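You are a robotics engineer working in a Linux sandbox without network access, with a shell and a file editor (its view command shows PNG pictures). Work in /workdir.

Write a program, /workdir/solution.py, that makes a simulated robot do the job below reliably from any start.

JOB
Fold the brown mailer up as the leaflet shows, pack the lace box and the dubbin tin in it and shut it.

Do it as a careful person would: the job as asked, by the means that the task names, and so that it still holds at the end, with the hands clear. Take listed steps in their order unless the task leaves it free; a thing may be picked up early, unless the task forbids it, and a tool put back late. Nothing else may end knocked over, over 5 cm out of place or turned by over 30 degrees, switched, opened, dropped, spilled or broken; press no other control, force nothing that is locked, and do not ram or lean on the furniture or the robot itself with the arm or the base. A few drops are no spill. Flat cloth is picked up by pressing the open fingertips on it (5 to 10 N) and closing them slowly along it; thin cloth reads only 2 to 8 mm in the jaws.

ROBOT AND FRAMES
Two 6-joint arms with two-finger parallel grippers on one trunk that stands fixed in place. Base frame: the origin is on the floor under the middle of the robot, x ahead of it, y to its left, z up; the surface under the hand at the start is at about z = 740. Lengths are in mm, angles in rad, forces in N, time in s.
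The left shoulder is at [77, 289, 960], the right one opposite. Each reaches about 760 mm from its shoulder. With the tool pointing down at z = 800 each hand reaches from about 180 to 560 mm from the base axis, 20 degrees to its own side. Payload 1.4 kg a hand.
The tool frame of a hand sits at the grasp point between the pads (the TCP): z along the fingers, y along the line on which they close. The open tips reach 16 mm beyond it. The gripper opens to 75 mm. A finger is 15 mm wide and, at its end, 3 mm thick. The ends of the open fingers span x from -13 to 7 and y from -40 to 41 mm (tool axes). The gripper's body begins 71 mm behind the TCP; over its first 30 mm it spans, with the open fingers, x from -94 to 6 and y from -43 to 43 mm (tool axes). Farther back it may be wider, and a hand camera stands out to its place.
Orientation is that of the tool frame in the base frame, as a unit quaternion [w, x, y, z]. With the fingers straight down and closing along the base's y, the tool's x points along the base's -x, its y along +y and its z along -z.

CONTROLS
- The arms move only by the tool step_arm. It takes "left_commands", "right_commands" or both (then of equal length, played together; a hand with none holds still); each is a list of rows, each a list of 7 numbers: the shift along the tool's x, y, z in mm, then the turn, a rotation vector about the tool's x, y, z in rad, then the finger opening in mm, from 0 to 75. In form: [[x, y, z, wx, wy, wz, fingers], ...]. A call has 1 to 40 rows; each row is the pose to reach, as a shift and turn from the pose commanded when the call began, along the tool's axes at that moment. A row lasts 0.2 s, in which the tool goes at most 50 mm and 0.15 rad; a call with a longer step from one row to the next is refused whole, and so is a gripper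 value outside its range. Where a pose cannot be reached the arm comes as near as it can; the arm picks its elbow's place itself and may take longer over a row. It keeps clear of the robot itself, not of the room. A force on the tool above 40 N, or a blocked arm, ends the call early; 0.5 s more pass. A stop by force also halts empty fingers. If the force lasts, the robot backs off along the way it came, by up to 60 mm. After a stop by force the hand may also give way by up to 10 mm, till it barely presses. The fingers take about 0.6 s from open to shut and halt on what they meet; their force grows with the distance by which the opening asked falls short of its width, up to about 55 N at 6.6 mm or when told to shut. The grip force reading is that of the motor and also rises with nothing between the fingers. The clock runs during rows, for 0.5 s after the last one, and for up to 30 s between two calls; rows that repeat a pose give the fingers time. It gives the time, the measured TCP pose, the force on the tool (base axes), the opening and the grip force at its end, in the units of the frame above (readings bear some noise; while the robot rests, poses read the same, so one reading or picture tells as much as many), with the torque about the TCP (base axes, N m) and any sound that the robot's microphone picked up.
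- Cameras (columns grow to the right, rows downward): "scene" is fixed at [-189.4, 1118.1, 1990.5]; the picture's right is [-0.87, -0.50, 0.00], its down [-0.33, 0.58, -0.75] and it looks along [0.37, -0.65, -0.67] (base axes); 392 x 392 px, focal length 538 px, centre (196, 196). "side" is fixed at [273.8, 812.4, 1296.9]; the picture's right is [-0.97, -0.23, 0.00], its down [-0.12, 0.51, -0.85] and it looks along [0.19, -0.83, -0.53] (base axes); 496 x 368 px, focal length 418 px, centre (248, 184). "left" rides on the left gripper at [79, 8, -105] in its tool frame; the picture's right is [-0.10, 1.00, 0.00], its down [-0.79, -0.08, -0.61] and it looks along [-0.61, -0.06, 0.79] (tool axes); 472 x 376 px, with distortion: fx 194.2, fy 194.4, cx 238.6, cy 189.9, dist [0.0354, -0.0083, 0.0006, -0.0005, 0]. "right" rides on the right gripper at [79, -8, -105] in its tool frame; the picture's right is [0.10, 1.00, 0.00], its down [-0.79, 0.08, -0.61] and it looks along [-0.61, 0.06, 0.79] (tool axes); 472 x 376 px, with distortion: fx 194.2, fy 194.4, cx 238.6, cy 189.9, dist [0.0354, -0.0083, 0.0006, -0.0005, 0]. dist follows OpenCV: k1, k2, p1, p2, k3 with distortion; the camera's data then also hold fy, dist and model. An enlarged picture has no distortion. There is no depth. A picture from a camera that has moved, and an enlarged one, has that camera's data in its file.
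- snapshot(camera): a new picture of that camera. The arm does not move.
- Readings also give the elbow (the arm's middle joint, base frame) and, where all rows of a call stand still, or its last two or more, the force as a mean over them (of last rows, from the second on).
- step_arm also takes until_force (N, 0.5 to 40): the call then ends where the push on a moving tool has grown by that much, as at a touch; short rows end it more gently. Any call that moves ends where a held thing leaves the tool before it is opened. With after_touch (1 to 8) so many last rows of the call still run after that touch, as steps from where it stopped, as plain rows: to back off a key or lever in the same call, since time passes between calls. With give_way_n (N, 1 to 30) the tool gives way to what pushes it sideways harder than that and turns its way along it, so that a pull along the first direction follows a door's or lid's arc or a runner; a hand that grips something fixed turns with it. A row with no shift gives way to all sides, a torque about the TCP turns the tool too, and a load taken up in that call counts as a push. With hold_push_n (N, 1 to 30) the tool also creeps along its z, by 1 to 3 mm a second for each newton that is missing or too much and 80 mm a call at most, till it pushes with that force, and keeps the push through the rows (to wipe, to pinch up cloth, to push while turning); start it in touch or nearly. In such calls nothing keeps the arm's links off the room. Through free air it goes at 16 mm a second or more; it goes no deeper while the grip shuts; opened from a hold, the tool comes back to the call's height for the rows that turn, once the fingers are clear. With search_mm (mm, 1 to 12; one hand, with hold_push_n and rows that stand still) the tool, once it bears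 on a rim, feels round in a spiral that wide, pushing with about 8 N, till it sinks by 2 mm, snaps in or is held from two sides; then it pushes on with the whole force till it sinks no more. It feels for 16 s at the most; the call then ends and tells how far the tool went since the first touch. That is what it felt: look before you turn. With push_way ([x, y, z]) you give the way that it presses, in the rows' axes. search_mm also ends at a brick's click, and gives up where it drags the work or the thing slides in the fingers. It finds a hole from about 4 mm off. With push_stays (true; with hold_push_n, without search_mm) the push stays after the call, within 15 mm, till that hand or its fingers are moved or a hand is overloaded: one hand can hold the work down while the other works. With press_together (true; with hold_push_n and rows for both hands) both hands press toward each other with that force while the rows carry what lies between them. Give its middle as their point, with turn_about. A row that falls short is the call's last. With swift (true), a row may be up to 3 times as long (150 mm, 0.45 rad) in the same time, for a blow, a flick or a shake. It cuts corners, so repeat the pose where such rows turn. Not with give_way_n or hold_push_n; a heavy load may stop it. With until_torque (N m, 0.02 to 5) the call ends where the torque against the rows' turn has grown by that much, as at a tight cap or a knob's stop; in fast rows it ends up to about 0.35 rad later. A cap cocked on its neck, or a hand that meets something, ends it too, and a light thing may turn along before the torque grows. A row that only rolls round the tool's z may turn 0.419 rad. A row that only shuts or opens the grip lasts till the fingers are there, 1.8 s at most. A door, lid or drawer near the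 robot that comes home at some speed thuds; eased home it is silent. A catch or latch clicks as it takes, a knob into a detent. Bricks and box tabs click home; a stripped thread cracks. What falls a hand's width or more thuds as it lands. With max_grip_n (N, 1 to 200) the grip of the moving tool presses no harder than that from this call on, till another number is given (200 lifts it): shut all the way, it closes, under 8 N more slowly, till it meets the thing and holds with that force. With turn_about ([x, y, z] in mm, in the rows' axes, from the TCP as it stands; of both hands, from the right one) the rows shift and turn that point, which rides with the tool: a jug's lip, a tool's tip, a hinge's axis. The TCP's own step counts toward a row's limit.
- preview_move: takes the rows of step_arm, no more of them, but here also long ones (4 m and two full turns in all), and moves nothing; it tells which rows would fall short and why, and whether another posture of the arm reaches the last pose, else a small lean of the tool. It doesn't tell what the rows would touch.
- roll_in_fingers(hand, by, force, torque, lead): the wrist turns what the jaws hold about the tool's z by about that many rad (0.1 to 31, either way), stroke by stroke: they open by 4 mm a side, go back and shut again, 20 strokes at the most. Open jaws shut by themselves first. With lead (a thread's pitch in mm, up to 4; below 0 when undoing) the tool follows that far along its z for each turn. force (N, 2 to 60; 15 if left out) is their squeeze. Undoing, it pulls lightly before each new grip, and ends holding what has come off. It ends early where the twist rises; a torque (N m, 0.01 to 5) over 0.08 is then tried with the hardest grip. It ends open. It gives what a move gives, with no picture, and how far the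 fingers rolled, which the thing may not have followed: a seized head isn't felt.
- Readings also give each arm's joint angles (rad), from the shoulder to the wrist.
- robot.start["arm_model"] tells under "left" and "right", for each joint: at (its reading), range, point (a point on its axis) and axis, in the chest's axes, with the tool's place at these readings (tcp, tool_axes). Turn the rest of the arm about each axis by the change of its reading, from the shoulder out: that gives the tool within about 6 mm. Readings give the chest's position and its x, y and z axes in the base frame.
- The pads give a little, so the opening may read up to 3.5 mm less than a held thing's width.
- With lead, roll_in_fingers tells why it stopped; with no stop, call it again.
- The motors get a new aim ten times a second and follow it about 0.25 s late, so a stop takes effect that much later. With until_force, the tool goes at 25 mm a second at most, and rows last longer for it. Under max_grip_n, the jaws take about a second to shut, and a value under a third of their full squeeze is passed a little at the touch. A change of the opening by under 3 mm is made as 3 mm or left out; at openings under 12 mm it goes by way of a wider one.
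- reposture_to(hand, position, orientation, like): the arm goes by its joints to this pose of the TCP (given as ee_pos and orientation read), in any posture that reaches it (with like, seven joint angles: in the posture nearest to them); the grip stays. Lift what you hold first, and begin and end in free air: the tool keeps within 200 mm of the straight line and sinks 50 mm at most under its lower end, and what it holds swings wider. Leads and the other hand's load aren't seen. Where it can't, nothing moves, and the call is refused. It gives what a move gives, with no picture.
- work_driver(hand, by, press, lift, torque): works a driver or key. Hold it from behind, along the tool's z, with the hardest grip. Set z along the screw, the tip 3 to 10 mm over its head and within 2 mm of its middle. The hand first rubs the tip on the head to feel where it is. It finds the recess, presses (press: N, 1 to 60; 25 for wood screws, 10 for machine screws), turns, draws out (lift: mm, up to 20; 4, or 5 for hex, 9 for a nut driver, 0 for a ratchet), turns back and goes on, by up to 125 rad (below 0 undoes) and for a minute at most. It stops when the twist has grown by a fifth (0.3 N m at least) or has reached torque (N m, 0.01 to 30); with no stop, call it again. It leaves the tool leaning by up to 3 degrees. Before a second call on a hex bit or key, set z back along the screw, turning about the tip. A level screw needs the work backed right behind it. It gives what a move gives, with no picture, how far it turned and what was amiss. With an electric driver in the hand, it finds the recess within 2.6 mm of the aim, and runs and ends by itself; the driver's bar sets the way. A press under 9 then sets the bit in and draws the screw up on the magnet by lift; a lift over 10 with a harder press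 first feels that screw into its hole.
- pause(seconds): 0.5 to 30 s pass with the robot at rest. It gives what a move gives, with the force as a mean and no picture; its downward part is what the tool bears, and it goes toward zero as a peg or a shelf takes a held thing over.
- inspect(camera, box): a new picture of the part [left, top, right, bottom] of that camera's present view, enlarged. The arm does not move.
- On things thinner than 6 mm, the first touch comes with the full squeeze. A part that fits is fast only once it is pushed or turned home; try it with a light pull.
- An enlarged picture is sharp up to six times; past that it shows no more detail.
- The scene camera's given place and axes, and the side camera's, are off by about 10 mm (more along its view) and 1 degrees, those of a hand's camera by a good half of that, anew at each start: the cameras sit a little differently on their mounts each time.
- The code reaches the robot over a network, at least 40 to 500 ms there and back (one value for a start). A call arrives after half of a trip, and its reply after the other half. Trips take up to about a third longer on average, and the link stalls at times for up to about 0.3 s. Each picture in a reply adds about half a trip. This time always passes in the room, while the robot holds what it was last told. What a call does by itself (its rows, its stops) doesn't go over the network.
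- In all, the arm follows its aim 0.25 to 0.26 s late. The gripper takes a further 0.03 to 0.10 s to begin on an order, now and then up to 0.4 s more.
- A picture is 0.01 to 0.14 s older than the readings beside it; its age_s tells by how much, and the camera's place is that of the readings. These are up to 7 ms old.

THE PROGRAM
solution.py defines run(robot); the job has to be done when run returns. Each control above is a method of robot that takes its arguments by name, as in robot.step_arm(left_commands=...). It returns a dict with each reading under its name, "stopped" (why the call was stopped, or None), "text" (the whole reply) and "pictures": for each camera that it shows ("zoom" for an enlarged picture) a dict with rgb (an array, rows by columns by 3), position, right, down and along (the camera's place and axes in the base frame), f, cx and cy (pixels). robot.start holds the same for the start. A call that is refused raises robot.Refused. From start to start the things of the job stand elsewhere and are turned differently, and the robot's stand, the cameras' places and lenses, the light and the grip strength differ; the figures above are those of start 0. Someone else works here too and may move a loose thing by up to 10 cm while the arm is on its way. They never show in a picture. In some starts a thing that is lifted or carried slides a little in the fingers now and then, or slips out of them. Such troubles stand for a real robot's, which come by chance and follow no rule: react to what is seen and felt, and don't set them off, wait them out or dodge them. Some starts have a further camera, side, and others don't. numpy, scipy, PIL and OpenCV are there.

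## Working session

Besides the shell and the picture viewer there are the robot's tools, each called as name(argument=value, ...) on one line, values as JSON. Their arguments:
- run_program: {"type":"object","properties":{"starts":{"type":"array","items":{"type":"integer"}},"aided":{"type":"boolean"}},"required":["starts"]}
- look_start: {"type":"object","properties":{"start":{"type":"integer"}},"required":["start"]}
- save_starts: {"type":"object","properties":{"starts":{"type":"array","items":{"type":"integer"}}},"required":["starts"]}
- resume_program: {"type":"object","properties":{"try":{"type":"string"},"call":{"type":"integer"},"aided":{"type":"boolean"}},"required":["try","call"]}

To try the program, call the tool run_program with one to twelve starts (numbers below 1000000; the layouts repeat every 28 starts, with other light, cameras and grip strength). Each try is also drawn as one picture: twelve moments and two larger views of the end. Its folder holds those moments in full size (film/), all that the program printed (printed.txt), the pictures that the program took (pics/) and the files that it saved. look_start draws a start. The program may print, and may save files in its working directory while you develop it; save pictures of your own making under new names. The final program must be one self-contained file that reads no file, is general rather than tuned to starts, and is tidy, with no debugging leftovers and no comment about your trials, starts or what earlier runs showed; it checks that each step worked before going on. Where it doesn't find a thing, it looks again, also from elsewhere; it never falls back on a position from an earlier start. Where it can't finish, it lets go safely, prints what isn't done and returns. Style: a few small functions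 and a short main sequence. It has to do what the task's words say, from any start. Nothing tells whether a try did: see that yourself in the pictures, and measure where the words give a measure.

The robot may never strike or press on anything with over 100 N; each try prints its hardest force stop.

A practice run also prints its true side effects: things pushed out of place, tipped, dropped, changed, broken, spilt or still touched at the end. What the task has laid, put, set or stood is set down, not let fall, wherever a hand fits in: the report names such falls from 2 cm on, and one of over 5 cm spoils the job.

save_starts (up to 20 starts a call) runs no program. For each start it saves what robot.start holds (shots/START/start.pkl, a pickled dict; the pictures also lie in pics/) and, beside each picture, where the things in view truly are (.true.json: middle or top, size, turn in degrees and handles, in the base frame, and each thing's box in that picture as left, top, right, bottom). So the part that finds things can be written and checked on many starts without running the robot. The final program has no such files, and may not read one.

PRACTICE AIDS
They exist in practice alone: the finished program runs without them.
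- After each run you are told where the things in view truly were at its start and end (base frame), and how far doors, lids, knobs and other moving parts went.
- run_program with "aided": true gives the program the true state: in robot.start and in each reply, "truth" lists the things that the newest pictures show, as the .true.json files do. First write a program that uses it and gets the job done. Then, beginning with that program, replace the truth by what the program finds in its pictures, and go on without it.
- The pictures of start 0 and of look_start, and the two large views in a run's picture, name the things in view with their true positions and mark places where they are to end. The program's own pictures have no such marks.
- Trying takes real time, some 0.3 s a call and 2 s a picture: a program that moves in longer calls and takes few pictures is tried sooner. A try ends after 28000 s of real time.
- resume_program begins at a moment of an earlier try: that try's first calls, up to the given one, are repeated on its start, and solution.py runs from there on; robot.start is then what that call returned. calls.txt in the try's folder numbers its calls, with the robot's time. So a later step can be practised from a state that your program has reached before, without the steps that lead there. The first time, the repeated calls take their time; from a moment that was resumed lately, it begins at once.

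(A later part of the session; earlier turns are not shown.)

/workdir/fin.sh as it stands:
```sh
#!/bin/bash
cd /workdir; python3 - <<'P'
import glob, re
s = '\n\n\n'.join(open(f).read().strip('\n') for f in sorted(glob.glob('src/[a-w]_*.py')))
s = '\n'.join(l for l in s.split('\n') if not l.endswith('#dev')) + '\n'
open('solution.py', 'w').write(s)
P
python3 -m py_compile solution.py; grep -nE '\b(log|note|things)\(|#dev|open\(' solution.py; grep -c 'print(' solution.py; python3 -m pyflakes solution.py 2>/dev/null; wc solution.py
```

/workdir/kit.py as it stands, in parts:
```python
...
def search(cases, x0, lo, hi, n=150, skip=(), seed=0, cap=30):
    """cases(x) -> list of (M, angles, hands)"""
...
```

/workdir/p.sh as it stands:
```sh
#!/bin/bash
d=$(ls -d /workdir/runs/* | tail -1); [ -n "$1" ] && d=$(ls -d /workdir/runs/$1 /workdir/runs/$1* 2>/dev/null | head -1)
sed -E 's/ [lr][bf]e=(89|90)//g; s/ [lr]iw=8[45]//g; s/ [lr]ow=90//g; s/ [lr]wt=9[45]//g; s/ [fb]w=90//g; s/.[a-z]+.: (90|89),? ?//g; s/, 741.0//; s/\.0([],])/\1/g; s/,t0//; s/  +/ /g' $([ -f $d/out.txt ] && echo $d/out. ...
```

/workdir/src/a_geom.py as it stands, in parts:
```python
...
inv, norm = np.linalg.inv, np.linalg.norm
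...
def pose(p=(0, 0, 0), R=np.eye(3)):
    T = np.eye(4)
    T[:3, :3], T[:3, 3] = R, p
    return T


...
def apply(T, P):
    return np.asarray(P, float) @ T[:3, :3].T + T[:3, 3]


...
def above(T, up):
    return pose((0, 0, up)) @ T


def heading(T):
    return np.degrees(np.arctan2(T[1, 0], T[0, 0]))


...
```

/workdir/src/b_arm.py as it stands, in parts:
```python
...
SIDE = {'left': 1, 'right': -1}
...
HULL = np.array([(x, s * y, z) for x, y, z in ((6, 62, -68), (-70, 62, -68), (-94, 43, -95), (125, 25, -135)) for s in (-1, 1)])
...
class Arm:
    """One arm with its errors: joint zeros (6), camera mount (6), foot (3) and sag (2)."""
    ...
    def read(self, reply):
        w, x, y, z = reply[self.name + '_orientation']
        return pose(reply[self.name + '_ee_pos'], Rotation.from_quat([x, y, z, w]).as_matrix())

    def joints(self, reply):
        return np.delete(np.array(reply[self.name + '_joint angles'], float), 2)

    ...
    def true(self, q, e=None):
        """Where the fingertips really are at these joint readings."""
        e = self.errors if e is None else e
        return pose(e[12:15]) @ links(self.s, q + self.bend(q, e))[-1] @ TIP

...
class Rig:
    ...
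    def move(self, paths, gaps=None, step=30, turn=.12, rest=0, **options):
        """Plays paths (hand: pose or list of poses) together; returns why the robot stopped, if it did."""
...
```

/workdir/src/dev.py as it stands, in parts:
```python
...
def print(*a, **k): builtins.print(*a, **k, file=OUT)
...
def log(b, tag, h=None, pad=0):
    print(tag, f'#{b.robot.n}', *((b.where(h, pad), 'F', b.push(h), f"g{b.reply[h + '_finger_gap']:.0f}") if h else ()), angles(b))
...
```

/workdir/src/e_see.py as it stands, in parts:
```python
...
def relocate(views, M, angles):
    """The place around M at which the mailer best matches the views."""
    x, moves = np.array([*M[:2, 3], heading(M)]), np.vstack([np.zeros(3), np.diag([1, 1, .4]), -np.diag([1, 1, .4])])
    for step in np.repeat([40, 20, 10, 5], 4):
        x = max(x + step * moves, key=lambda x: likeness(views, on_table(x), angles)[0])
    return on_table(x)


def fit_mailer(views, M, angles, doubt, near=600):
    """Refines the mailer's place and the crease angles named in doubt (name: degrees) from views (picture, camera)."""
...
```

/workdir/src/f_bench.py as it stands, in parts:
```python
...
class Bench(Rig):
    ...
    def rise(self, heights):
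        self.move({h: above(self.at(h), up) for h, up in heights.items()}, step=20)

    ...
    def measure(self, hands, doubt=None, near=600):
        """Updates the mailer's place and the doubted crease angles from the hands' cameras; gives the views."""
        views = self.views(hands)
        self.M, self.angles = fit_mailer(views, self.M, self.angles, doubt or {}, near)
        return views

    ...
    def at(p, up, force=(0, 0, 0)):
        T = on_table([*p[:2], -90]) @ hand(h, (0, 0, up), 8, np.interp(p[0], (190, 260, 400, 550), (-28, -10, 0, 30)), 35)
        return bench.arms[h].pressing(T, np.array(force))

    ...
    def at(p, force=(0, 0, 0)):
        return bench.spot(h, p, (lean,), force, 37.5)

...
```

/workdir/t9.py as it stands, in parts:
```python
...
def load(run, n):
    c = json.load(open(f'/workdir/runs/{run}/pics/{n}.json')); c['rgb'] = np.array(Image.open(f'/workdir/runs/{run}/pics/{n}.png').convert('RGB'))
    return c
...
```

```bash
cd /workdir && ./p.sh 083_start120 | grep -vE '^(lead|  *arc|  *low|  *tipped| *seen)' | cut -c1-130 | sed -n '/== pack_lace/,$p' | head -70; grep '==' runs/083_start120/out.txt runs/083_start117/out.txt
```

```text
== pack_lace_box 684 1484 cpu 31
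pick [ 358.2 -455.8] (array([ 357.7, -456. ]), 179) lac[370, -452, 748],-1 inM[439. -18. 5.] dub[268, 479, 749],-75,t0 inM[-492. -
seat -1.3411672463475668 False lac[366, -229, 831],90,t1 inM[216. -22. 88.] dub[268, 479, 749],-75 inM[-492. -120. 6.] #694 [216. 
inside (array([31.2, -3.7, 0. ]), 179) lac[384, -44, 751],90 inM[31. -4. 8.] dub[268, 479, 749],-75,t0 inM[-492. -120. 6.] #707 M[
 survey [374.5 -14.6] -89.6 [] 0.03 #711 M[388, -13],-90 llw=91 rlw=94
== pack_tin 711 1536 cpu 32
pick [252. 483.] (array([250.9, 478.2]), 0) lac[384, -44, 751],90 inM[31. -4. 8.] dub[268, 479, 749],-75,t0 inM[-492. -120. 6.] #7
seat -1.5767643968866878 False lac[384, -44, 751],90 inM[31. -4. 8.] dub[365, 201, 833],136,t1 inM[-214. -23. 90.] #724 [212.4 -20
inside (array([-51.3, 6.2, 0. ]), 89) lac[384, -44, 751],90 inM[31. -4. 8.] dub[389, 38, 752],136,t0 inM[-51. 1. 9.] #739 M[388, -
 survey [374.8 -12.2] -89.0 [] 0.05 #743 M[388, -13],-90 llw=91 rlw=94
== shut 743 1597 cpu 33
nudged #745 [101. -0.7 44.9] F [-1.1 -0.8 0.1] g0 M[389, -16],-89 l=-31 llw=91 rlw=94
lid -20 #759 [ 51.1 96.8 142.6] F [-0.6 -3.1 -0. ] g0 M[389, -16],-89 bw=91 l=-15 llw=91 rlw=93 tf=58
lid 0 #760 [ 51.6 67.4 149.1] F [-1. -4. 1.4] g0 M[388, -16, 742],-89 bw=91 llw=91 rlw=93 tf=58
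lid 15 #761 [ 51.5 43.6 149.3] F [-0.8 -2.3 0.5] g0 M[388, -16],-89 bw=91 l=14 llw=91 rlw=93 tf=58
lid 30 #762 [ 50.8 20.9 141.4] F [-1.2 -1.2 -0.7] g0 M[388, -16],-89 l=29 llw=91 rlw=93 tf=58
lid 45 #763 [ 49.7 1.9 128.5] F [-0.4 -3.5 -0.4] g0 M[388, -16],-89 l=44 llw=91 rlw=93 tf=58
lid 60 #764 [ 49.3 -14.5 112.2] F [-0.4 -1.8 -1.2] g0 M[388, -16],-89 l=58 llw=91 rlw=93 tf=58
let go #765 [130.2 20.8 156.4] F [ 0.1 2.5 -0.2] g0 M[388, -16],-89 bw=91 l=25 llw=91 rlw=93 tf=58
half 28 [ 1.8 0.3 0. 0. 0. -0.1] #767 M[388, -16],-89 bw=91 l=25 llw=91 rlw=93 tf=58
STOP 785 stopped in row 1 (right hand): the held thing left the tool; the commanded pose is now the measured one
turned #787 [-32.4 -13.4 86.8] F [-0.2 -1.3 -1.8] g44 M[389, -16],-89 bw=91 l=71 llw=94 rlw=93 tf=103
press 85 0 #789 [-26.9 -17.4 76.7] F [ 1.4 -1.2 -1.4] g70 M[388, -16],-89 bw=91 l=80 llw=94 rlw=93 tf=98
press 90 3 #790 [-20.5 -21.8 67.6] F [ 1.7 -0.4 -2.7] g70 M[388, -16],-89 fw=89 l=87 llw=94 rlw=93 tf=92
press 90 12 #791 [-15.7 -29.3 61.2] F [ 0.2 0.9 -9.6] g70 M[388, -16],-89 fw=89 l=91 llw=94 rlw=93 tf=88
off #792 [-18.7 -61.9 145.2] F [0.5 0.3 0.8] g70 M[388, -16],-89 bw=91 fw=89 l=91 llw=94 rlw=93 tf=88
 survey [374.3 -15.3] -88.7 [('lid', 89), ('tuck', 86)] 0.04 #798 M[388, -16],-89 llw=94 rlw=93
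END 798 1697 lac[383, -46, 751],90 inM[29.9 -5.5 8. ] dub[389, 36, 752],136,t0 inM[-52. 1.9 9. ]
runs/083_start120/out.txt:== make_room 0 0 cpu 0
runs/083_start120/out.txt:== raise_front_and_back 113 268 cpu 14
runs/083_start120/out.txt:== turn_ears_in 395 843 cpu 21
runs/083_start120/out.txt:== lock_sides 447 996 cpu 24
runs/083_start120/out.txt:== crease_lid 604 1310 cpu 28
runs/083_start120/out.txt:== pack_lace_box 684 1484 cpu 31
runs/083_start120/out.txt:== pack_tin 711 1536 cpu 32
runs/083_start120/out.txt:== shut 743 1597 cpu 33
runs/083_start117/out.txt:== make_room 0 0 cpu 1
runs/083_start117/out.txt:== raise_front_and_back 145 285 cpu 16
runs/083_start117/out.txt:== turn_ears_in 277 510 cpu 19
runs/083_start117/out.txt:== lock_sides 331 647 cpu 22
runs/083_start117/out.txt:== crease_lid 481 893 cpu 26
runs/083_start117/out.txt:== pack_lace_box 564 1041 cpu 28
runs/083_start117/out.txt:== pack_tin 597 1091 cpu 30
runs/083_start117/out.txt:== shut 659 1189 cpu 32
```

```bash
cd /workdir; ./p.sh 083_start120 | sed -n '/== raise_front/,/== turn_ears/p' | grep -vE '^(lead| *tipped)' | sed -E 's/M\[[^]]*\],-?[0-9]+//' | cut -c1-120 | head -150
```

```text
== raise_front_and_back 113 268 cpu 14
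 seen #129 [369. -40.6] -0.8 {} | true  
 low -6 -3.7 #133 [121.8 -34.9 -3.9] F [-16.2 3.6 1.6] g75  
 arc 18 [119.1 -32.8 12.8] [-13.4 1.4 2.3]
 arc 36 [111.8 -31.9 29.9] [-10.7 1.3 -0.9]
 arc 54 [ 68.8 -20.1 41.4] [-0.8 0.5 -0.3]
 seen #139 [368.9 -40.9] -1.2 {'f': 8} | true  fw=11
 low -6 -2.7 #143 [111.1 -30. -0.2] F [-3.6 0. 0.2] g75  fw=15
 arc 18 [104.2 -29.2 18.2] [-1.5 0.4 4.9]
 seen #147 [369. -40.3] -1.0 {'f': 11} | true  fw=14
 seen #165 [363.8 -35.3] -0.4 {} | true  fw=14
 low -6 -3.2 #169 [291.1 -0.4 -2.8] F [-16.3 -0.7 -1.2] g75  fw=14
 arc 18 [288.7 -0.9 11.2] [-12. 0.8 0.9]
 arc 36 [282.7 0.1 26.1] [-10.4 -1.5 -0.9]
 arc 54 [244.4 2.8 36.1] [ 1. -0.5 0.4]
 seen #175 [362.4 -36.4] -0.8 {'t': 11} | true  fw=14 tf=11
pass 1 #190 [ 4. -2.1 178.8] F [-1.6 0.6 -0.5] g0  fw=13
under #192 [113.2 -1.7 18.4] F [-0.3 1.3 -1. ] g0  fw=13 tf=11
overfold 3 #198 [19.7 -4.8 18.8] F [-1.6 -0.1 -0.5] g0  fw=13
 survey [348.6 -51. ] -1.9 [('back', -2), ('lid', 3), ('front', 12)] 0.02 #204  fw=13 tf=11
 seen #220 [348.8 -46. ] -1.6 {} | true  fw=13
 low -6 -3.5 #224 [123.3 -33.1 -2.6] F [-18.1 0.2 -2.8] g75  fw=14
 arc 18 [115.3 -33.2 14.9] [-12.9 1.6 -2.7]
 arc 36 [102.2 -32.4 30.6] [-8.6 1.8 -2.2]
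 arc 54 [ 82. -29.7 42.3] [-3.2 1.7 0.6]
 seen #230 [348.8 -46.2] -1.7 {'f': 28} | true  fw=34
 seen #247 [350.3 -49.6] -1.1 {} | true  fw=34 tf=11
 low -6 -3.1 #251 [292.8 -2.5 -2.6] F [-16.6 2.4 -2.8] g75  fw=34 tf=12
 arc 18 [287.5 -1.1 13.9] [-12.9 1.1 -2.1]
 arc 36 [277.5 -1.7 26.8] [-9.3 1.1 -2. ]
 arc 54 [262.9 -0.9 37.8] [-5.3 0.4 -1.2]
 seen #257 [347.4 -46.8] -1.5 {'t': 29} | true  fw=34 tf=31
pass 1 #272 [ 3.5 -3.3 179.2] F [ 0. 1.2 -0.5] g0  fw=34
under #274 [114.1 -0.6 17.3] F [ 0.3 0.1 -1.2] g0  fw=34 tf=31
overfold 3 #280 [18.8 -4.3 18.4] F [-0.1 1.5 -0.4] g0  fw=34
 survey [333.1 -59.5] -2.8 [('back', -3), ('lid', 4), ('front', 34)] 0.02 #286  fw=34 tf=31
 seen #302 [333.1 -59.5] -2.8 {} | true  fw=34
 low -6 -3.4 #306 [ 72.3 -14.3 1.1] F [-3.2 0. 0.8] g75  fw=57
 arc 18 [ 70.1 -12.8 18.3] [-1.8 -2.6 3.4]
 seen #310 [333.1 -59.6] -2.6 {'f': 34} | true  fw=34
 seen #328 [338.6 -67.8] -2.3 {} | true  fw=34 tf=31
 low -6 -2.9 #332 [253.2 4.9 -1.4] F [-4.2 -0.6 0.4] g75  fw=34 tf=68
 arc 18 [254. 5.2 11.1] [-3.9 0.2 5.1]
 seen #336 [330.6 -54.8] -2.6 {'t': 32} | true  fw=34 tf=36
pass 1 #350 [ 4.4 -1.2 181.7] F [-3.4 0.4 -2.8] g0  bw=96 fw=34 l=11 tf=40
under #352 [113. -2.8 16.8] F [-0.2 0. -1. ] g0  bw=47 fw=34 l=1 tf=36
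overfold 8 #363 [13.5 -5.2 19.6] F [-15.1 -0.9 -17.9] g0  bw=156 fw=34 l=-66 lbe=-62 rbe=-62 tf=17
 survey [324.8 -62.9] -2.6 [('back', 89), ('lid', -38), ('front', 33)] 0.01 #369  bw=87 fw=34 l=-36 lbe=-34 rbe=-34 tf=2
held #379 [ 26.5 -10.4 3.8] F [ -0.7 0.2 -18.7] g0  bw=87 fw=34 l=-36 lbe=-34 rbe=-34
overfold 6 #390 [ 12.2 -27.2 20.6] F [ -4.9 -0.8 -10.4] g0  bw=87 fw=156 l=-36 lbe=-34 lfe=-63 rbe=-34 rfe=-63
 seen #395 [327.3 -67.3] -1.7 {'f': 94, 'l': -45} | true  bw=87 fw=93 l=-36 lbe=-34 lfe=-35 rbe=-34 rfe=-35 tf=27
== turn_ears_in 395 843 cpu 21
```

```bash
cd /workdir && sed -n 1,140p src/g_fold.py
```

```text
# ---------------------------------------------------------------- folding

AXIS = -CARD / 2


def sweep(bench, h, arc, hinge=59, y=0, tilt=(53,), step=12, rest=0):
    """Leads the shut fingertips round a crease and tells of a stop; the arc lists radius, angle and the crease's moment in N mm."""
    path = []
    for r, angle, moment in arc:
        p, up = polar((hinge, AXIS), r, angle, np.interp(angle, [0, 30, 100, 140], [0, 4.5, 4.5, 1]), y)
        path.append(bench.spot(h, p, tilt, up * moment / r))
    return bench.move({h: path}, step=step, rest=rest)


def overfold(bench, h, first, y):
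    """Folds a wall far past upright, so that it springs back to about upright; tells whether the wall was felt."""
    sweep(bench, h, [(51, angle, 260) for angle in np.linspace(first, 130, 8)], y=y)
    for k in range(16):
        sweep(bench, h, [(52, min(136 + 3.5 * k, 160), 300 + 70 * k)], y=y, step=3)
        x, _, z = bench.where(h)
        if np.degrees(np.arctan2(z - AXIS, x - 59)) > 152.5 or norm(bench.push(h)) > 32:
            break
    felt = norm(bench.push(h)) > 5
    bench.robot.pause(seconds=8)
    note(bench, f'overfold {k}', h)  #dev
    sweep(bench, h, [(49, angle, 0) for angle in (150, 125, 100, 80, 65)], y=y, step=20)
    bench.move({h: [bench.spot(h, (170, y, 35), (50,)), bench.spot(h, (230, y, 60), (40,)), bench.spot(h, (240, y, 120), (30,))]})
    return felt


def crease_ends(bench, lid, front):
    """Lifts the front wall and the tuck off the table; lid and front are the hands on those sides."""
    bench.travel({front: bench.spot(front, (200, -30, 130), (15,))})
    bench.hold(lid, (30, -20), (40,), 26, brace=6)
    raise_flap(bench, front, 'front', 59, 121.7, -30)
    bench.rise({lid: 80})
    bench.travel({lid: bench.spot(lid, (300, -30, 130), (15,))})
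    bench.hold(front, (-152, -10), (48,), 26, 70, 6)
    raise_flap(bench, lid, 'tuck', 236.4, 293.5, 0)
    bench.rise({front: 80})


def fold_back(bench, h):
    """The fingertips go under the tuck and raise lid and back wall as one; then they fold the wall alone,
    while the holding hand turns the lid back and out of the way."""
    o, tilt = OTHER[h], (14,)
    bench.hold(o, (28, 0), tilt, 20, 70)
    bench.travel({h: bench.spot(h, (305, 0, 40), (53,))}, {h: 0})
    bench.move({h: bench.spot(h, (303, 0, -2), (53,))}, step=12)
    sweep(bench, h, [(224, 0, 0), (218, 8, 0), (210, 15, 100), (200, 25, 200), (192, 35, 260)] +
          [(187, angle, 260) for angle in np.linspace(47, 108, 6)], rest=12)
    log(bench, 'pass 1', h)  #dev
    sweep(bench, h, [(190, angle, 0) for angle in (90, 72, 55, 40)], step=25)
    bench.move({h: [bench.spot(h, p, (53,)) for p in ((220, 0, 90), (170, 0, 20), (115, 0, 16))]}, step=20)
    log(bench, 'under', h)  #dev
    felt = overfold(bench, h, 40, 0)
    bench.move({o: [bench.spot(o, p, tilt) for p in ((28, 0, 3), (35, 0, 50), (160, 0, 110))]})
    return felt


def fold_front(bench, h):
    """The other hand comes over the lid and pins the floor; this one folds the front wall."""
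    o, tilt = OTHER[h], (0, np.interp(bench.M[0, 3], (325, 360), (8, 20)))
    bench.travel({o: bench.spot(o, (240, -20, 250), (0, 30)), h: bench.spot(h, (220, -25, 110), (45,))})
    bench.move({o: [bench.spot(o, (10, -20, 250), (0, 30)), bench.spot(o, (10, -10, 60), tilt)]})
    bench.hold(o, (26, -10), tilt, 20, 30)
    log(bench, 'held', o)  #dev
    bench.travel({h: bench.spot(h, (140, -25, 45), (53,))}, {h: 0})
    bench.move({h: [bench.spot(h, p, (53,)) for p in ((132, -25, -2), (112, -25, -1))]}, step=12)
    felt = overfold(bench, h, 22, -25)
    bench.move({o: [bench.spot(o, p, tilt) for p in ((26, -10, 3), (10, -10, 40), (0, -10, 110))]})
    return felt


def square_up(bench):
    """Takes the front wall between the fingers and brings the mailer to the middle, with its lid away from the robot."""
    def grip(y, z):
        return bench.M @ hand(h, (30, y, z), np.interp(bench.M[0, 3], (330, 365), (2, 15)), 0, 90)

    goal = on_table([376, 0, -90])
    for _ in tries(4, 'the mailer could not be set square in front of the robot'):
        if (abs(untwist(inv(goal) @ bench.M))[[0, 1, 5]] < [20, 11, 3.5]).all():
            return
        h, o = bench.lid_hand, OTHER[bench.lid_hand]
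        bench.travel({h: grip(-70, 100), o: bench.spot(o, (300, -30, 160), (20,))}, {h: 45})
        bench.move({h: [grip(-70, 50), grip(-61, 38)]}, step=15, rest=1)
        bench.move({}, {h: 0}, rest=6, max_grip_n=25)
        log(bench, 'pinched', h)  #dev
        held = inv(bench.M) @ bench.arms[h].target()
        bench.move({h: [above(between(bench.M, goal, t), 1) @ held for t in np.linspace(.1, 1, 10)]}, turn=.1, rest=2)
        bench.M = goal
        bench.move({}, {h: 45}, rest=2, max_grip_n=200)
        bench.rise({h: 80})
        bench.survey({'back': 6, 'lid': 6, 'front': 6} if 'left outer' not in bench.angles else {'lid': 6})


@contextmanager
def pinned(bench, h, p=(20, -6), lean=18, brace=6):
    """One hand pins the floor meanwhile; its body also keeps the lid from coming forward."""
    square_up(bench)
    bench.hold(h, p, (lean, 15), 23, 130, brace)
    yield
    x, y, _ = bench.where(h)
    bench.move({h: [bench.spot(h, p, (10, 15)) for p in ((x, y, 3), (x, -15, 40), (x, -30, 135), (x, -50, 170), (200, -40, 170))]})


EAR_WAY = [(175, 114, 25), (126, 111, 14), (138, 82, 11), (138, 60, 11), (130, 42, 16), (118, 30, 21), (102, 24, 23), (84, 24, 20), (68, 28, 18), (57, 36, 18)]
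EAR_TILTS = {-1: [(50, 0, 90)] + [(50, 12, 90)] * 5 + [(50, 5, 90), (48, -3, 86), (46, -9, 80), (45, -12, 78)],
             1: [(54, 6, 35)] * 6 + [(54, 10, 45), (52, 13, 62), (50, 16, 82), (50, 17, 95)]}


def fold_ears(bench, h):
    """One fingertip leads each ear round its crease and far past square, so that it springs back to about square.
    It pushes low and rises as it goes, which keeps the ear from rubbing on the side flap."""
    for s, tilts in EAR_TILTS.items():
        way = [bench.spot(h, (x, s * y, z), tilt, (0, s * (x < 60), 0)) for (x, y, z), tilt in zip(EAR_WAY, tilts)]
        bench.travel({h: bench.spot(h, (190, s * 104, 70), tilts[0])}, {h: 0})
        bench.move({h: way[:5]}, step=12)
        log(bench, f'{s} ear half', h)  #dev
        bench.move({h: way[5:]}, step=12, rest=20)
        note(bench, f'{s} ear', h)  #dev
        bench.move({h: [bench.spot(h, (x, s * y, z), tilts[-2]) for x, y, z in ((76, 29, 25), (104, 30, 45), (130, 25, 85), (180, 10, 120))]}, step=15)
        log(bench, f'{s} ear off', h)  #dev


def square_walls(bench, h):
    """Nudges the front wall and, by a wing of the lid, the back wall until their ears stand on the floor."""
    for way, tilt in (([(170, -90, 110), (72, -88, 48), (72, -59, 46), (72, -88, 48), (170, -90, 110)], (50, 12, 90)),
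                      ([(190, 150, 115), (122, 155, 92), (122, 122, 116), (122, 100, 122), (122, 135, 122), (190, 135, 135)], (50, 15, 0))):
        bench.travel({h: bench.spot(h, way[0], tilt)}, {h: 0})
        bench.move({h: [bench.spot(h, p, tilt) for p in way[1:-2]]}, step=12)
        log(bench, 'nudge', h)  #dev
        bench.move({h: [bench.spot(h, p, tilt) for p in way[-2:]]}, step=12)
        note(bench, 'nudged', h)  #dev


def straddle(bench, h, stages):
    """Leads the inner fingertip through places (x, z, lean, gap, push down) by a side wall, making up for the arm's softness."""
    lag = np.zeros(3)
    for x, z, lean, gap, down in stages:
```

```bash
cd /workdir && cat lg.py; grep -A1 -E '^ *(seen #1[4-9]|seen #2|pass 1|under|survey|low|overfold)' runs/083_start120/out.txt | sed -n 1,400p | grep -oE '#[0-9]+|M\[[^]]*\],-?[0-9.]+' | paste -sd' ' | sed 's/, 741.0//g; s/\.0//g' | cut -c1-1100; python3 lg.py 083_start120 175 192 l 0 | cut -c1-170; python3 lg.py 083_start120 175 192 r 0 | cut -c1-170
```

```text
"""python3 lg.py run n0 n1 hand pad : fingertip place/force per call"""
exec(open('/workdir/kit.py').read())
import sys
d = pickle.load(open(glob.glob(f'/workdir/runs/{sys.argv[1]}*')[0] + '/log.pkl', 'rb'))
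b = Bench.__new__(Bench); b.arms = {}
for h in SIDE: a = b.arms[h] = Arm.__new__(Arm); vars(a).update(d['arms'][h])
h = {'l': 'left', 'r': 'right'}[sys.argv[4]]; pad = float(sys.argv[5])
for e in d['log']:
    if int(sys.argv[2]) <= e['n'] <= int(sys.argv[3]) and 'cmd' in e:
        b.reply, b.M = e['r'], e['M']; print(e['n'], b.where(h, pad), b.push(h), e['gap'][h], '| other', b.where(OTHER[h]), b.push(OTHER[h]))
#133 M[380, -41],-1 #143 M[380, -41],-1 #147 M[380, -41],-1 #165 M[376, -36, 742],-1 #169 M[376, -36, 742],-1 #175 M[376, -36, 742],-1 #190 M[364, -51],-2 #192 M[364, -51],-2 #198 M[364, -51],-2 #204 M[364, -51, 742],-2 #220 M[364, -51],-2 #224 M[364, -51],-2 #230 M[364, -51],-2 #247 M[360, -46, 742],-2 #251 M[360, -46, 742],-2 #257 M[360, -46, 742],-2 #272 M[349, -59],-3 #274 M[349, -59],-3 #280 M[349, -59],-3 #286 M[349, -58, 742],-3 #302 M[349, -59],-3 #306 M[348, -59],-3 #332 M[344, -52, 742],-3 #350 M[343, -57],-3 #352 M[343, -57],-3 #363 M[341, -63],-3 #369 M[341, -63],-3 #379 M[341, -63],-3 #390 M[341, -63],-3 #395 M[341, -63],-3 #404 M[388, -7, 742],-89 #416 M[388, -7],-89 #426 M[388, -7],-89 #447 M[388, -8],-89 #462 M[388, -8],-89 #472 M[388, -8],-89 #528 M[388, -11],-89 #544 M[388, -14],-89 #554 M[388, -14],-89 #604 M[388, -11],-89 #635 M[388, -12],-90 #665 M[388, -12],-90 #684 M[388, -13],-90 #711 M[388, -13],-90 #743 M[388, -13],-90 #798 M[388, -16],-89
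176 [269.5 -12.6  83.8] [-0.1 -0.7  0.1] 0 | other [-148.    -8.7   76.6] [0.4 0.8 1.2]
177 [269.6 -12.4  84.2] [ 0.2 -0.8  0.7] 0 | other [28.6 -1.5 68.7] [ 0.8 -0.6  1.1]
178 [269.6 -12.6  84. ] [ 0.2 -0.5  1.5] 0 | other [29.7 -1.3 12.6] [-0.6 -0.6 -0.5]
179 [269.4 -12.5  84.3] [ 0.2 -0.2 -0.2] 0 | other [29.2 -3.   2.3] [-0.2  1.5  0.2]
180 [269.8 -12.1  84.1] [ 0.3 -1.7  1.7] 0 | other [30.3 -1.4  1.3] [ 0.4  0.  -1. ]
181 [269.8 -11.7  84.4] [-0.4 -1.9 -0.1] 0 | other [31.1 -3.5 -0.7] [ 0.8  0.6 -2.1]
182 [269.9 -12.3  84. ] [-0.5 -1.1  1.5] 0 | other [30.4 -1.3  0. ] [-0.1 -1.4 -8.3]
183 [269.9 -12.5  84. ] [-1.6  0.   0.5] 0 | other [30.7 -1.5 -0.3] [ -0.5  -1.  -11.5]
184 [269.7 -12.4  84.2] [-0.9 -0.3 -0.1] 0 | other [30.7 -2.5 -0.5] [ -0.4  -0.3 -12.8]
185 [269.8 -12.2  84.2] [-0.5 -1.   0.4] 0 | other [31.1 -2.1 -0.4] [ -1.2   0.1 -17. ]
186 [269.5 -12.5  84.3] [ 0.4 -0.4  0.2] 0 | other [30.2 -1.1  0. ] [ -1.2  -2.3 -21.8]
187 [305.1  -0.7  39.1] [ 1.2  0.9 -0.4] 0 | other [29.8 -1.1  0.1] [ -1.5  -2.  -21.9]
188 [303.6  -1.9  -2.3] [-0.2  0.   0.4] 0 | other [29.5 -1.1  0.2] [ -0.9  -1.8 -22. ]
189 [  4.   -2.6 178.5] [-1.1  1.1 -0.1] 0 | other [29.4 -1.3  0.2] [ -1.2  -1.9 -21.5]
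190 [  4.   -2.1 178.8] [-1.6  0.6 -0.5] 0 | other [29.4 -1.7  0. ] [ -0.7  -1.3 -20.4]
191 [207.4  -0.1 116.9] [ 0.9  1.3 -0.5] 0 | other [30.7 -1.5 -0.3] [ -2.3  -1.2 -20. ]
192 [113.2  -1.7  18.4] [-0.3  1.3 -1. ] 0 | other [30.1 -1.   0.1] [ -1.2  -1.6 -21. ]
176 [-148.    -8.7   76.6] [0.4 0.8 1.2] 0 | other [269.5 -12.6  83.8] [-0.1 -0.7  0.1]
177 [28.6 -1.5 68.7] [ 0.8 -0.6  1.1] 0 | other [269.6 -12.4  84.2] [ 0.2 -0.8  0.7]
178 [29.7 -1.3 12.6] [-0.6 -0.6 -0.5] 0 | other [269.6 -12.6  84. ] [ 0.2 -0.5  1.5]
179 [29.2 -3.   2.3] [-0.2  1.5  0.2] 0 | other [269.4 -12.5  84.3] [ 0.2 -0.2 -0.2]
180 [30.3 -1.4  1.3] [ 0.4  0.  -1. ] 0 | other [269.8 -12.1  84.1] [ 0.3 -1.7  1.7]
181 [31.1 -3.5 -0.7] [ 0.8  0.6 -2.1] 0 | other [269.8 -11.7  84.4] [-0.4 -1.9 -0.1]
182 [30.4 -1.3  0. ] [-0.1 -1.4 -8.3] 0 | other [269.9 -12.3  84. ] [-0.5 -1.1  1.5]
183 [30.7 -1.5 -0.3] [ -0.5  -1.  -11.5] 0 | other [269.9 -12.5  84. ] [-1.6  0.   0.5]
184 [30.7 -2.5 -0.5] [ -0.4  -0.3 -12.8] 0 | other [269.7 -12.4  84.2] [-0.9 -0.3 -0.1]
185 [31.1 -2.1 -0.4] [ -1.2   0.1 -17. ] 0 | other [269.8 -12.2  84.2] [-0.5 -1.   0.4]
186 [30.2 -1.1  0. ] [ -1.2  -2.3 -21.8] 0 | other [269.5 -12.5  84.3] [ 0.4 -0.4  0.2]
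187 [29.8 -1.1  0.1] [ -1.5  -2.  -21.9] 0 | other [305.1  -0.7  39.1] [ 1.2  0.9 -0.4]
188 [29.5 -1.1  0.2] [ -0.9  -1.8 -22. ] 0 | other [303.6  -1.9  -2.3] [-0.2  0.   0.4]
189 [29.4 -1.3  0.2] [ -1.2  -1.9 -21.5] 0 | other [  4.   -2.6 178.5] [-1.1  1.1 -0.1]
190 [29.4 -1.7  0. ] [ -0.7  -1.3 -20.4] 0 | other [  4.   -2.1 178.8] [-1.6  0.6 -0.5]
191 [30.7 -1.5 -0.3] [ -2.3  -1.2 -20. ] 0 | other [207.4  -0.1 116.9] [ 0.9  1.3 -0.5]
192 [30.1 -1.   0.1] [ -1.2  -1.6 -21. ] 0 | other [113.2  -1.7  18.4] [-0.3  1.3 -1. ]
```

```bash
cd /workdir && cat > t.py <<'E'
import glob,re
for d in sorted(glob.glob('runs/08[23]_*')):
    L=open(d+'/out.txt').read().split('\n'); o=[]; last=None
    for l in L:
        m=re.search(r'M\[([-\d.]+), ([-\d.]+)',l)
        if not m: continue
        p=(float(m[1]),float(m[2]))
        if l.startswith('pass 1'):
            o.append(f"({p[0]-last[0]:.0f},{p[1]-last[1]:.0f}) tf={tf} {'ok' if 'bw=' in l else 'MISS'}")
        t=re.search(r' tf=(\d+)',l); tf=t and t[1]
        last=p
    print(d[5:],o)
E
python3 t.py; grep -n "rise(" src/*.py
```

```text
082_start100 ['(-1,-2) tf=20 ok']
082_start101 ['(-1,-4) tf=19 ok']
082_start108 ['(-2,-3) tf=19 ok']
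082_start12 ['(-2,-6) tf=19 ok']
082_start14 ['(-1,-2) tf=19 ok']
082_start29 ['(-1,-1) tf=14 ok']
082_start31 ['(-1,3) tf=12 ok']
082_start38 ['(-1,-2) tf=19 ok']
082_start44 ['(-1,-1) tf=14 ok']
082_start45 ['(-1,-1) tf=18 ok']
082_start50 ['(-1,-3) tf=20 ok']
082_start7 ['(-1,2) tf=11 ok']
083_start112 []
083_start113 ['(-1,-1) tf=13 ok']
083_start114 ['(-2,6) tf=19 ok']
083_start115 ['(0,3) tf=10 ok']
083_start116 ['(-1,-3) tf=10 ok']
083_start117 ['(-1,-4) tf=13 ok']
083_start118 ['(-1,-4) tf=19 ok']
083_start120 ['(-12,-15) tf=11 MISS', '(-11,-13) tf=31 MISS', '(-1,-5) tf=36 ok']
083_start121 ['(0,2) tf=14 ok']
083_start123 ['(-2,6) tf=20 ok']
083_start129 ['(-1,-1) tf=14 ok']
083_start157 ['(-1,-3) tf=14 ok']
src/f_bench.py:41:    def rise(self, heights):
src/f_bench.py:239:def prise(bench, h, hinge, edge, y, lean, push, fade):
src/f_bench.py:275:        prise(bench, h, hinge, edge, y, *((8, 24, fade) if k % 2 == 0 else (30, 14, 150)))
src/g_fold.py:36:    bench.rise({lid: 80})
src/g_fold.py:40:    bench.rise({front: 80})
src/g_fold.py:93:        bench.rise({h: 80})
src/g_fold.py:185:    bench.rise({h: 70})
src/w_main.py:33:        bench.rise({h: 140})
src/w_main.py:125:            bench.rise({h: max(TABLE + 130 - bench.at(h)[2, 3], 20)})
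```

```bash
cd /workdir && sed -n '/^def fit_mailer/,/^def free_stretch/p' src/e_see.py | head -80; cat > t.py <<'E'
exec(open('kit.py').read())
import re
for dname in sorted(glob.glob('runs/083_*'))[1:]:
    L=open(dname+'/out.txt').read().split('\n')
    i=[k for k,l in enumerate(L) if l.startswith('pass 1')][0]
    n=[int(re.search(r'#(\d+)',l)[1]) for l in L[:i] if l.startswith('  seen')][-1]
    d=pickle.load(open(dname+'/log.pkl','rb')); E={e['n']:e for e in d['log']}
    c=dict(E[n]['pic']); c['rgb']=c['rgb'].astype(np.float32); v=[(c,E[n]['eye'])]
    M,A=E[n+1]['M'],E[n+1]['angles']; o=[]
    for s in ((0,0),(12,15),(-12,15),(5,-18),(0,8)):
        M0=pose((*s,0))@M
        M1,A1=fit_mailer(v,M0,A,{},260)
        M2,A2=fit_mailer(v,relocate(v,M0,A),A,{},260)
        o.append(f'{norm((M1-M)[:2,3]):.0f}/{norm((M2-M)[:2,3]):.0f}')
    print(dname[5:],n,o)
E
python3 t.py
```

```text
def fit_mailer(views, M, angles, doubt, near=600):
    """Refines the mailer's place and the crease angles named in doubt (name: degrees) from views (picture, camera)."""
    angles, names = dict(angles), list(doubt)
    for name in [name for name in names if doubt[name] > 10] * 2:
        angles[name] = best_angle(views, M, angles, name, 2 * doubt[name])
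    x0 = np.r_[M[:2, 3], heading(M), [angles.get(name, 0) for name in names]]
    x, spread = x0, np.r_[10, 10, 5, [doubt[name] for name in names]]

    def misses(x, edges, scale):
        now = {**angles, **dict(zip(names, x[3:]))}
        off = [edge_misses(c, inv(E) @ on_table(x) @ folded(name, now), e) for (c, E), own in zip(views, edges) for name, e in own.items()]
        return np.concatenate([(x - x0) / spread] + [np.sign(r) * scale * np.sqrt(np.log1p((r / scale) ** 2)) for r in off])

    for reach in (16, 10, 6, 4, 3):
        edges = [silhouette(c, inv(E) @ on_table(x), {**angles, **dict(zip(names, x[3:]))}, reach, near) for c, E in views]
        fit = least_squares(misses, x, args=(edges, max(1, reach / 4)), bounds=(x0 - 3 * spread, x0 + 3 * spread), ftol=1e-3)
        x = fit.x
    return on_table(x), {**angles, **dict(zip(names, x[3:]))}


CELL = 4.
GRID = np.stack(np.meshgrid(np.arange(80., 880, CELL), np.arange(-660., 760, CELL), indexing='ij'), -1)


def from_above(c, E, image, z=TABLE):
    """An image of this picture laid out on the grid of the table; zero where it doesn't show."""
    P = apply(inv(E), np.dstack([GRID, np.full(GRID.shape[:2], z)]))
    return np.nan_to_num(sample(image.astype(np.float32), pixels(c, P))) * (P[..., 2] > 40)


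def search_blank(views, turns=range(-180, 180, 4)):
    """The place at which the flat blank's shape best matches the views, and the share of it that agrees."""
    seen = np.clip(sum(from_above(c, E, 1. * (shades(c)[0] > .02) - (shades(c)[0] < -.05)) for c, E in views), -1, 1)
    seen, best = cv2.copyMakeBorder(seen.astype(np.float32), 82, 82, 82, 82, cv2.BORDER_CONSTANT), (0, None)
    for turn in turns:
        shape = np.zeros((165, 165), np.uint8)
        cv2.fillPoly(shape, [np.int32((OUTLINE @ rz(turn)[:2, :2].T / CELL + 82)[:, ::-1] * 8)], 1, shift=3)
        shape = 2. * shape - cv2.dilate(shape, np.ones((13, 13)))
        score = cv2.matchTemplate(seen, shape.astype(np.float32), cv2.TM_CCORR) / abs(shape).sum()
        if score.max() > best[0]:
            best = score.max(), on_table([*GRID.reshape(-1, 2)[score.argmax()], turn])
    return best[1], best[0]


def free_stretch(views):
083_start113 190 ['0/0', '0/0', '0/0', '0/0', '0/0']
083_start114 178 ['0/0', '0/0', '0/0', '0/5', '0/0']
083_start115 157 ['0/0', '0/0', '0/0', '0/0', '0/0']
083_start116 192 ['0/0', '0/0', '5/0', '0/0', '0/0']
083_start117 217 ['0/0', '0/74', '0/0', '0/0', '0/0']
083_start118 160 ['0/0', '0/0', '0/0', '0/0', '0/0']
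083_start120 175 ['0/0', '0/0', '0/0', '0/0', '0/0']
083_start121 183 ['0/0', '0/0', '0/0', '0/0', '0/0']
083_start123 175 ['0/0', '0/0', '0/0', '0/0', '0/0']
083_start129 205 ['0/0', '0/0', '0/0', '0/0', '0/0']
083_start157 219 ['0/0', '0/0', '0/0', '0/5', '0/0']
```

```bash
cd /workdir && python3 - <<'E'
s=open('src/f_bench.py').read()
old='''    def rise(self, heights):
        self.move({h: above(self.at(h), up) for h, up in heights.items()}, step=20)
'''
new='''    def rise(self, heights):
        """Ceases to press before lifting, so that the hand drags nothing along."""
        self.move({h: [self.at(h), above(self.at(h), up)] for h, up in heights.items()}, step=20)
'''
if old in s: open('src/f_bench.py','w').write(s.replace(old,new))
s=open('src/g_fold.py').read()
old='''    bench.rise({front: 80})

'''
new='''    bench.rise({front: 80})
    bench.measure((lid,), near=260)

'''
if 'near=260' not in s: open('src/g_fold.py','w').write(s.replace(old,new))
E
grep -n -A3 "def rise" src/f_bench.py; sed -n 31,44p src/g_fold.py; sed -n 176,188p src/g_fold.py
```

```text
41:    def rise(self, heights):
42-        """Ceases to press before lifting, so that the hand drags nothing along."""
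43-        self.move({h: [self.at(h), above(self.at(h), up)] for h, up in heights.items()}, step=20)
44-
def crease_ends(bench, lid, front):
    """Lifts the front wall and the tuck off the table; lid and front are the hands on those sides."""
    bench.travel({front: bench.spot(front, (200, -30, 130), (15,))})
    bench.hold(lid, (30, -20), (40,), 26, brace=6)
    raise_flap(bench, front, 'front', 59, 121.7, -30)
    bench.rise({lid: 80})
    bench.travel({lid: bench.spot(lid, (300, -30, 130), (15,))})
    bench.hold(front, (-152, -10), (48,), 26, 70, 6)
    raise_flap(bench, lid, 'tuck', 236.4, 293.5, 0)
    bench.rise({front: 80})
    bench.measure((lid,), near=260)


def fold_back(bench, h):
    bench.move({h: way[1:]}, step=10)
    bench.move({h: bench.spot(h, (84, -10, 76), (55, 18), pad=-18)}, {h: 36}, step=5, rest=3)


def roll_side(bench, h):
    """Rolls the inner wall over the ears with the open jaws and seats it."""
    clicks = bench.clicks + 2
    rolled = straddle(bench, h, ((82, 72, 40, 40, 4), (77, 65, 40, 40, 5), (73, 58, 40, 40, 4), (71, 51, 37, 37, 4),
                                 (71, 43, 28, 34, 4), (73, 34, 15, 30, 3), (72, 26, 6, 33, 1), (70, 19, 0, 36, 0)))
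    seated = rolled and seat_tabs(bench, h, clicks)
    bench.rise({h: 70})
    if seated:
        press_home(bench, h, clicks)
```

```bash
cd /workdir && ./p.sh 083_start117 | sed -n '/== pack_tin/,/== shut/p' | grep -vE '^(lead| *tipped)' | sed -E 's/M\[[^]]*\],-?[0-9]+//; s/lac\[[^]]*\],-?[0-9]+ inM\[[^]]*\]//' | cut -c1-170; ./p.sh 083_start123 | grep -E 'STOP|^pick|#6[0-9] ' | cut -c1-170
```

```text
== pack_tin 597 1091 cpu 30
pick [380.7 457.1] (array([378.5, 454.8]), 0)  dub[400, 455, 749],179,t0 inM[-466.8 16.1 6. ] #601 ,t0 bw=89 l=-28 llw=92 rlw=93 tf=58
STOP 608 stopped in row 5 (left hand): the held thing left the tool; the commanded pose is now the measured one
 seen #613 [377.5 -12.3] -89.5 {} | true  l=-28 llw=92 rlw=93 tf=58
inside None  dub[401, 415, 749],162,t0 inM[-426.8 16.5 6. ] #613 ,t0 l=-28 llw=92 rlw=93 tf=58
 survey [373.8 -11.7] -88.8 [] 0.02 #619  llw=92 rlw=93
pick [380.2 416.5] (array([380.9, 415.9]), 0)  dub[401, 415, 749],162,t0 inM[-426.8 16.5 6. ] #623 ,t0 bw=89 l=-28 llw=92 rlw=93 tf=58
pick [380.5 455.7] (array([377.7, 455.6]), 0)  dub[399, 456, 749],133,t0 inM[-467.8 15.2 6. ] #635 ,t0 bw=89 l=-28 llw=92 rlw=93 tf=58
seat -0.681634490500187 False  dub[365, 205, 828],14,t1 inM[-217.4 -23.2 85. ] #641 [215.2 -20. 83.6] F [ 0.6 -0.7 0.5] g50 ,t0 llw=92 rlw=93
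 seen #643 [376.8 -14.1] -89.4 {} | true  bw=89 l=-28 llw=92 rlw=93
 seen #655 [376.9 -12.4] -89.3 {} | true  bw=89 l=-28 llw=92 rlw=93 tf=56
inside (array([-48.9, 5.8, 0. ]), 89)  dub[394, 38, 752],13,t0 inM[-50. 2.9 9. ] #655 ,t0 bw=89 l=-28 llw=92 rlw=93 tf=56
 survey [373.8 -12.7] -89.4 [] 0.04 #659  llw=92 rlw=93
== shut 659 1189 cpu 32
pick [ 466.1 -289.6] (array([ 470.3, -286.5]), 99) lac[475, -301, 748],-83 inM[284.5 178.8 5. ] dub[478, 407, 749],147,t0 inM[-310.9 -204.3 6. ] #42 M[480, 35],-123,t0 
lay [-7.3 2.6] -55 far 736.0 near 244.0 #63 M[392, 27, 742],-127 
STOP 65 stopped in row 20 (left hand): the arm was blocked (hand on something outside); the commanded pose is now the measured one
pick [ 358.6 -454.5] (array([ 360.6, -454.1]), 180) lac[360, -463, 748],-2 inM[456.7 -11.1 5. ] dub[478, 407, 749],147,t0 inM[-416.9 76.5 6. ] #528 M[387, -7],-92,t0 bw=8
pick [452.4 424.8] (array([453.3, 426.6]), 0) lac[390, -27, 751],87 inM[19.9 3.7 8. ] dub[478, 407, 749],147,t0 inM[-416.9 76.5 6. ] #552 M[387, -7],-92,t0 bw=89 l=-29 ll
```

```bash
cd /workdir && cat > t.py <<'E'
exec(open('kit.py').read())
d = pickle.load(open('runs/083_start123/log.pkl','rb'))
arms={}
for h in SIDE:
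    a = arms[h] = Arm.__new__(Arm); vars(a).update(d['arms'][h])
for e in d['log']:
    if 63<=e['n']<=68 and 'left_ee_pos' in e['r']:
        r=e['r']
        for h in SIDE:
            a=arms[h]; q=a.joints(r); T=a.true(q)
            print(e['n'],h,T[:3,3],'z',T[:3,2]*10,'x',T[:3,0]*10,r[h+'_contact_force'],np.round(q*10,1), 'hull', apply(T,HULL)[:,[0,2]].min(0))
        print('   ',{k:v for k,v in r.items() if not k.startswith(('left','right','chest','truth'))}, e.get('M') is not None and (e['M'][:2,3],heading(e['M'])))
E
python3 t.py | cut -c1-260; grep -c "blocked" runs/08[23]_*/out.txt | grep -v ':0'; grep -h -B2 -A3 "blocked" runs/083_start123/out.txt | cut -c1-150
```

```text
64 left [420.5 219.6 791.5] z [ 0.7 -1.4 -9.9] x [-8.2  5.6 -1.4] [-2.5, 1.3, 0.8] [ 2.5  5.9 17.4  6.2 14.6 -3.9] hull [294.3 853.2]
64 right [378.7  37.7 782.8] z [-0.1  6.4 -7.7] x [-10.   -0.2  -0. ] [-1.8, -0.1, -0.4] [ 5.2  7.6 17.2  2.4 10.1  6.3] hull [254.3 795.7]
    {'stopped': None, 'time': 126.0} (array([377.3,  37.4]), np.float64(-125.42355106787544))
65 left [415.4 222.2 740.5] z [ 0.3  1.6 -9.9] x [-8.3  5.6  0.7] [-2.0, 1.0, 1.0] [ 3.7  8.  16.5  6.2 17.4 -2.7] hull [294.1 794. ]
65 right [378.9  39.4 743.4] z [-0.1  6.5 -7.6] x [-10.   -0.2   0. ] [0.5, -0.8, 1.7] [ 5.2  8.7 17.3  1.2  9.8  6.3] hull [255.3 754.1]
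    {'stopped': 'stopped in row 20 (left hand): the arm was blocked (hand on something outside); the commanded pose is now the measured one', 'time': 130.7, 'stops so far': 1, 'stopped in row 20 (left hand)': 'the arm was blocked (hand on something outside); t
66 left [355.4 186.7 864.5] z [ 0.4 -2.9 -9.6] x [-10.    0.   -0.5] [2.9, 0.3, -0.7] [ 2.3  3.  18.9  7.5 13.   1.8] hull [224.3 911.5]
66 right [ 347.2 -111.6  869.1] z [-0.1  2.5 -9.7] x [-10.    0.    0.1] [0.9, 0.2, 0.0] [ 3.8  3.8 17.7  8.9 13.5  4. ] hull [222.9 918.9]
    {'stopped': None, 'time': 133.6, 'stops so far': 1} (array([377.3,  37.4]), np.float64(-125.42355106787544))
67 left [346.7 188.  872.2] z [-0.  -2.6 -9.6] x [-10.   0.  -0.] [-1.3, 1.1, -0.2] [ 2.4  3.  18.6  8.3 13.2  1.9] hull [221.6 921.6]
67 right [ 347.2 -111.6  869.1] z [-0.1  2.5 -9.7] x [-10.    0.    0.1] [0.1, 0.6, -0.1] [ 3.8  3.8 17.7  8.9 13.5  4. ] hull [222.9 918.9]
    {'stopped': None, 'time': 134.5, 'stops so far': 1} False
68 left [346.7 188.  872.2] z [-0.  -2.6 -9.6] x [-10.   0.  -0.] [-1.0, 0.7, 0.3] [ 2.4  3.  18.6  8.3 13.2  1.9] hull [221.6 921.6]
68 right [ 346.6 -112.4  871.2] z [-0.   2.6 -9.7] x [-10.   0.   0.] [-1.0, -0.4, 0.3] [ 3.8  3.7 17.7  8.9 13.5  3.9] hull [222.  920.8]
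    {'stopped': None, 'time': 135.4, 'stops so far': 1} False
runs/083_start123/out.txt:1
   blank 0.85 [376.  36.] -124.0
lay [-7.3  2.6] -55 far 736.0 near 244.0 #63 M[392.0, 27.0, 742.0],-127.0,t0 
STOP 65 stopped in row 20 (left hand): the arm was blocked (hand on something outside); the commanded pose is now the measured one
   blank 0.85 [376.  36.] -124.0
lay [-6.7  1.1] -55 far 736.0 near 244.0 #70 M[391.0, 29.0, 742.0],-127.0,t0 
   blank 0.80 [384.  36.] -168.0
```

```bash
cd /workdir && ./fin.sh && cp solution.py old/final_086.py && rm -rf old/src_086 && cp -r src old/src_086 && grep -nE '#' solution.py | grep -v -- '# -----' | head; sed -n 1,30p solution.py
```

```text
334:    red, _, blue = np.log(rgb / rgb[..., 1:2]).T
2
 1558 10450 74481 solution.py
"""Folds the brown mailer, packs the lace box and the dubbin tin in it and shuts it."""
import re
from contextlib import contextmanager, suppress
from functools import partial

import cv2
import numpy as np
from scipy.ndimage import map_coordinates
from scipy.optimize import least_squares
from scipy.spatial.transform import Rotation

inv, norm = np.linalg.inv, np.linalg.norm


class Failed(Exception):
    """A step that could not be completed."""


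def tries(count, complaint):
    """Counts the tries of a step, which leaves the loop once it has worked."""
    yield from range(count)
    raise Failed(complaint)


# ---------------------------------------------------------------- poses

def pose(p=(0, 0, 0), R=np.eye(3)):
    T = np.eye(4)
    T[:3, :3], T[:3, 3] = R, p
    return T
```

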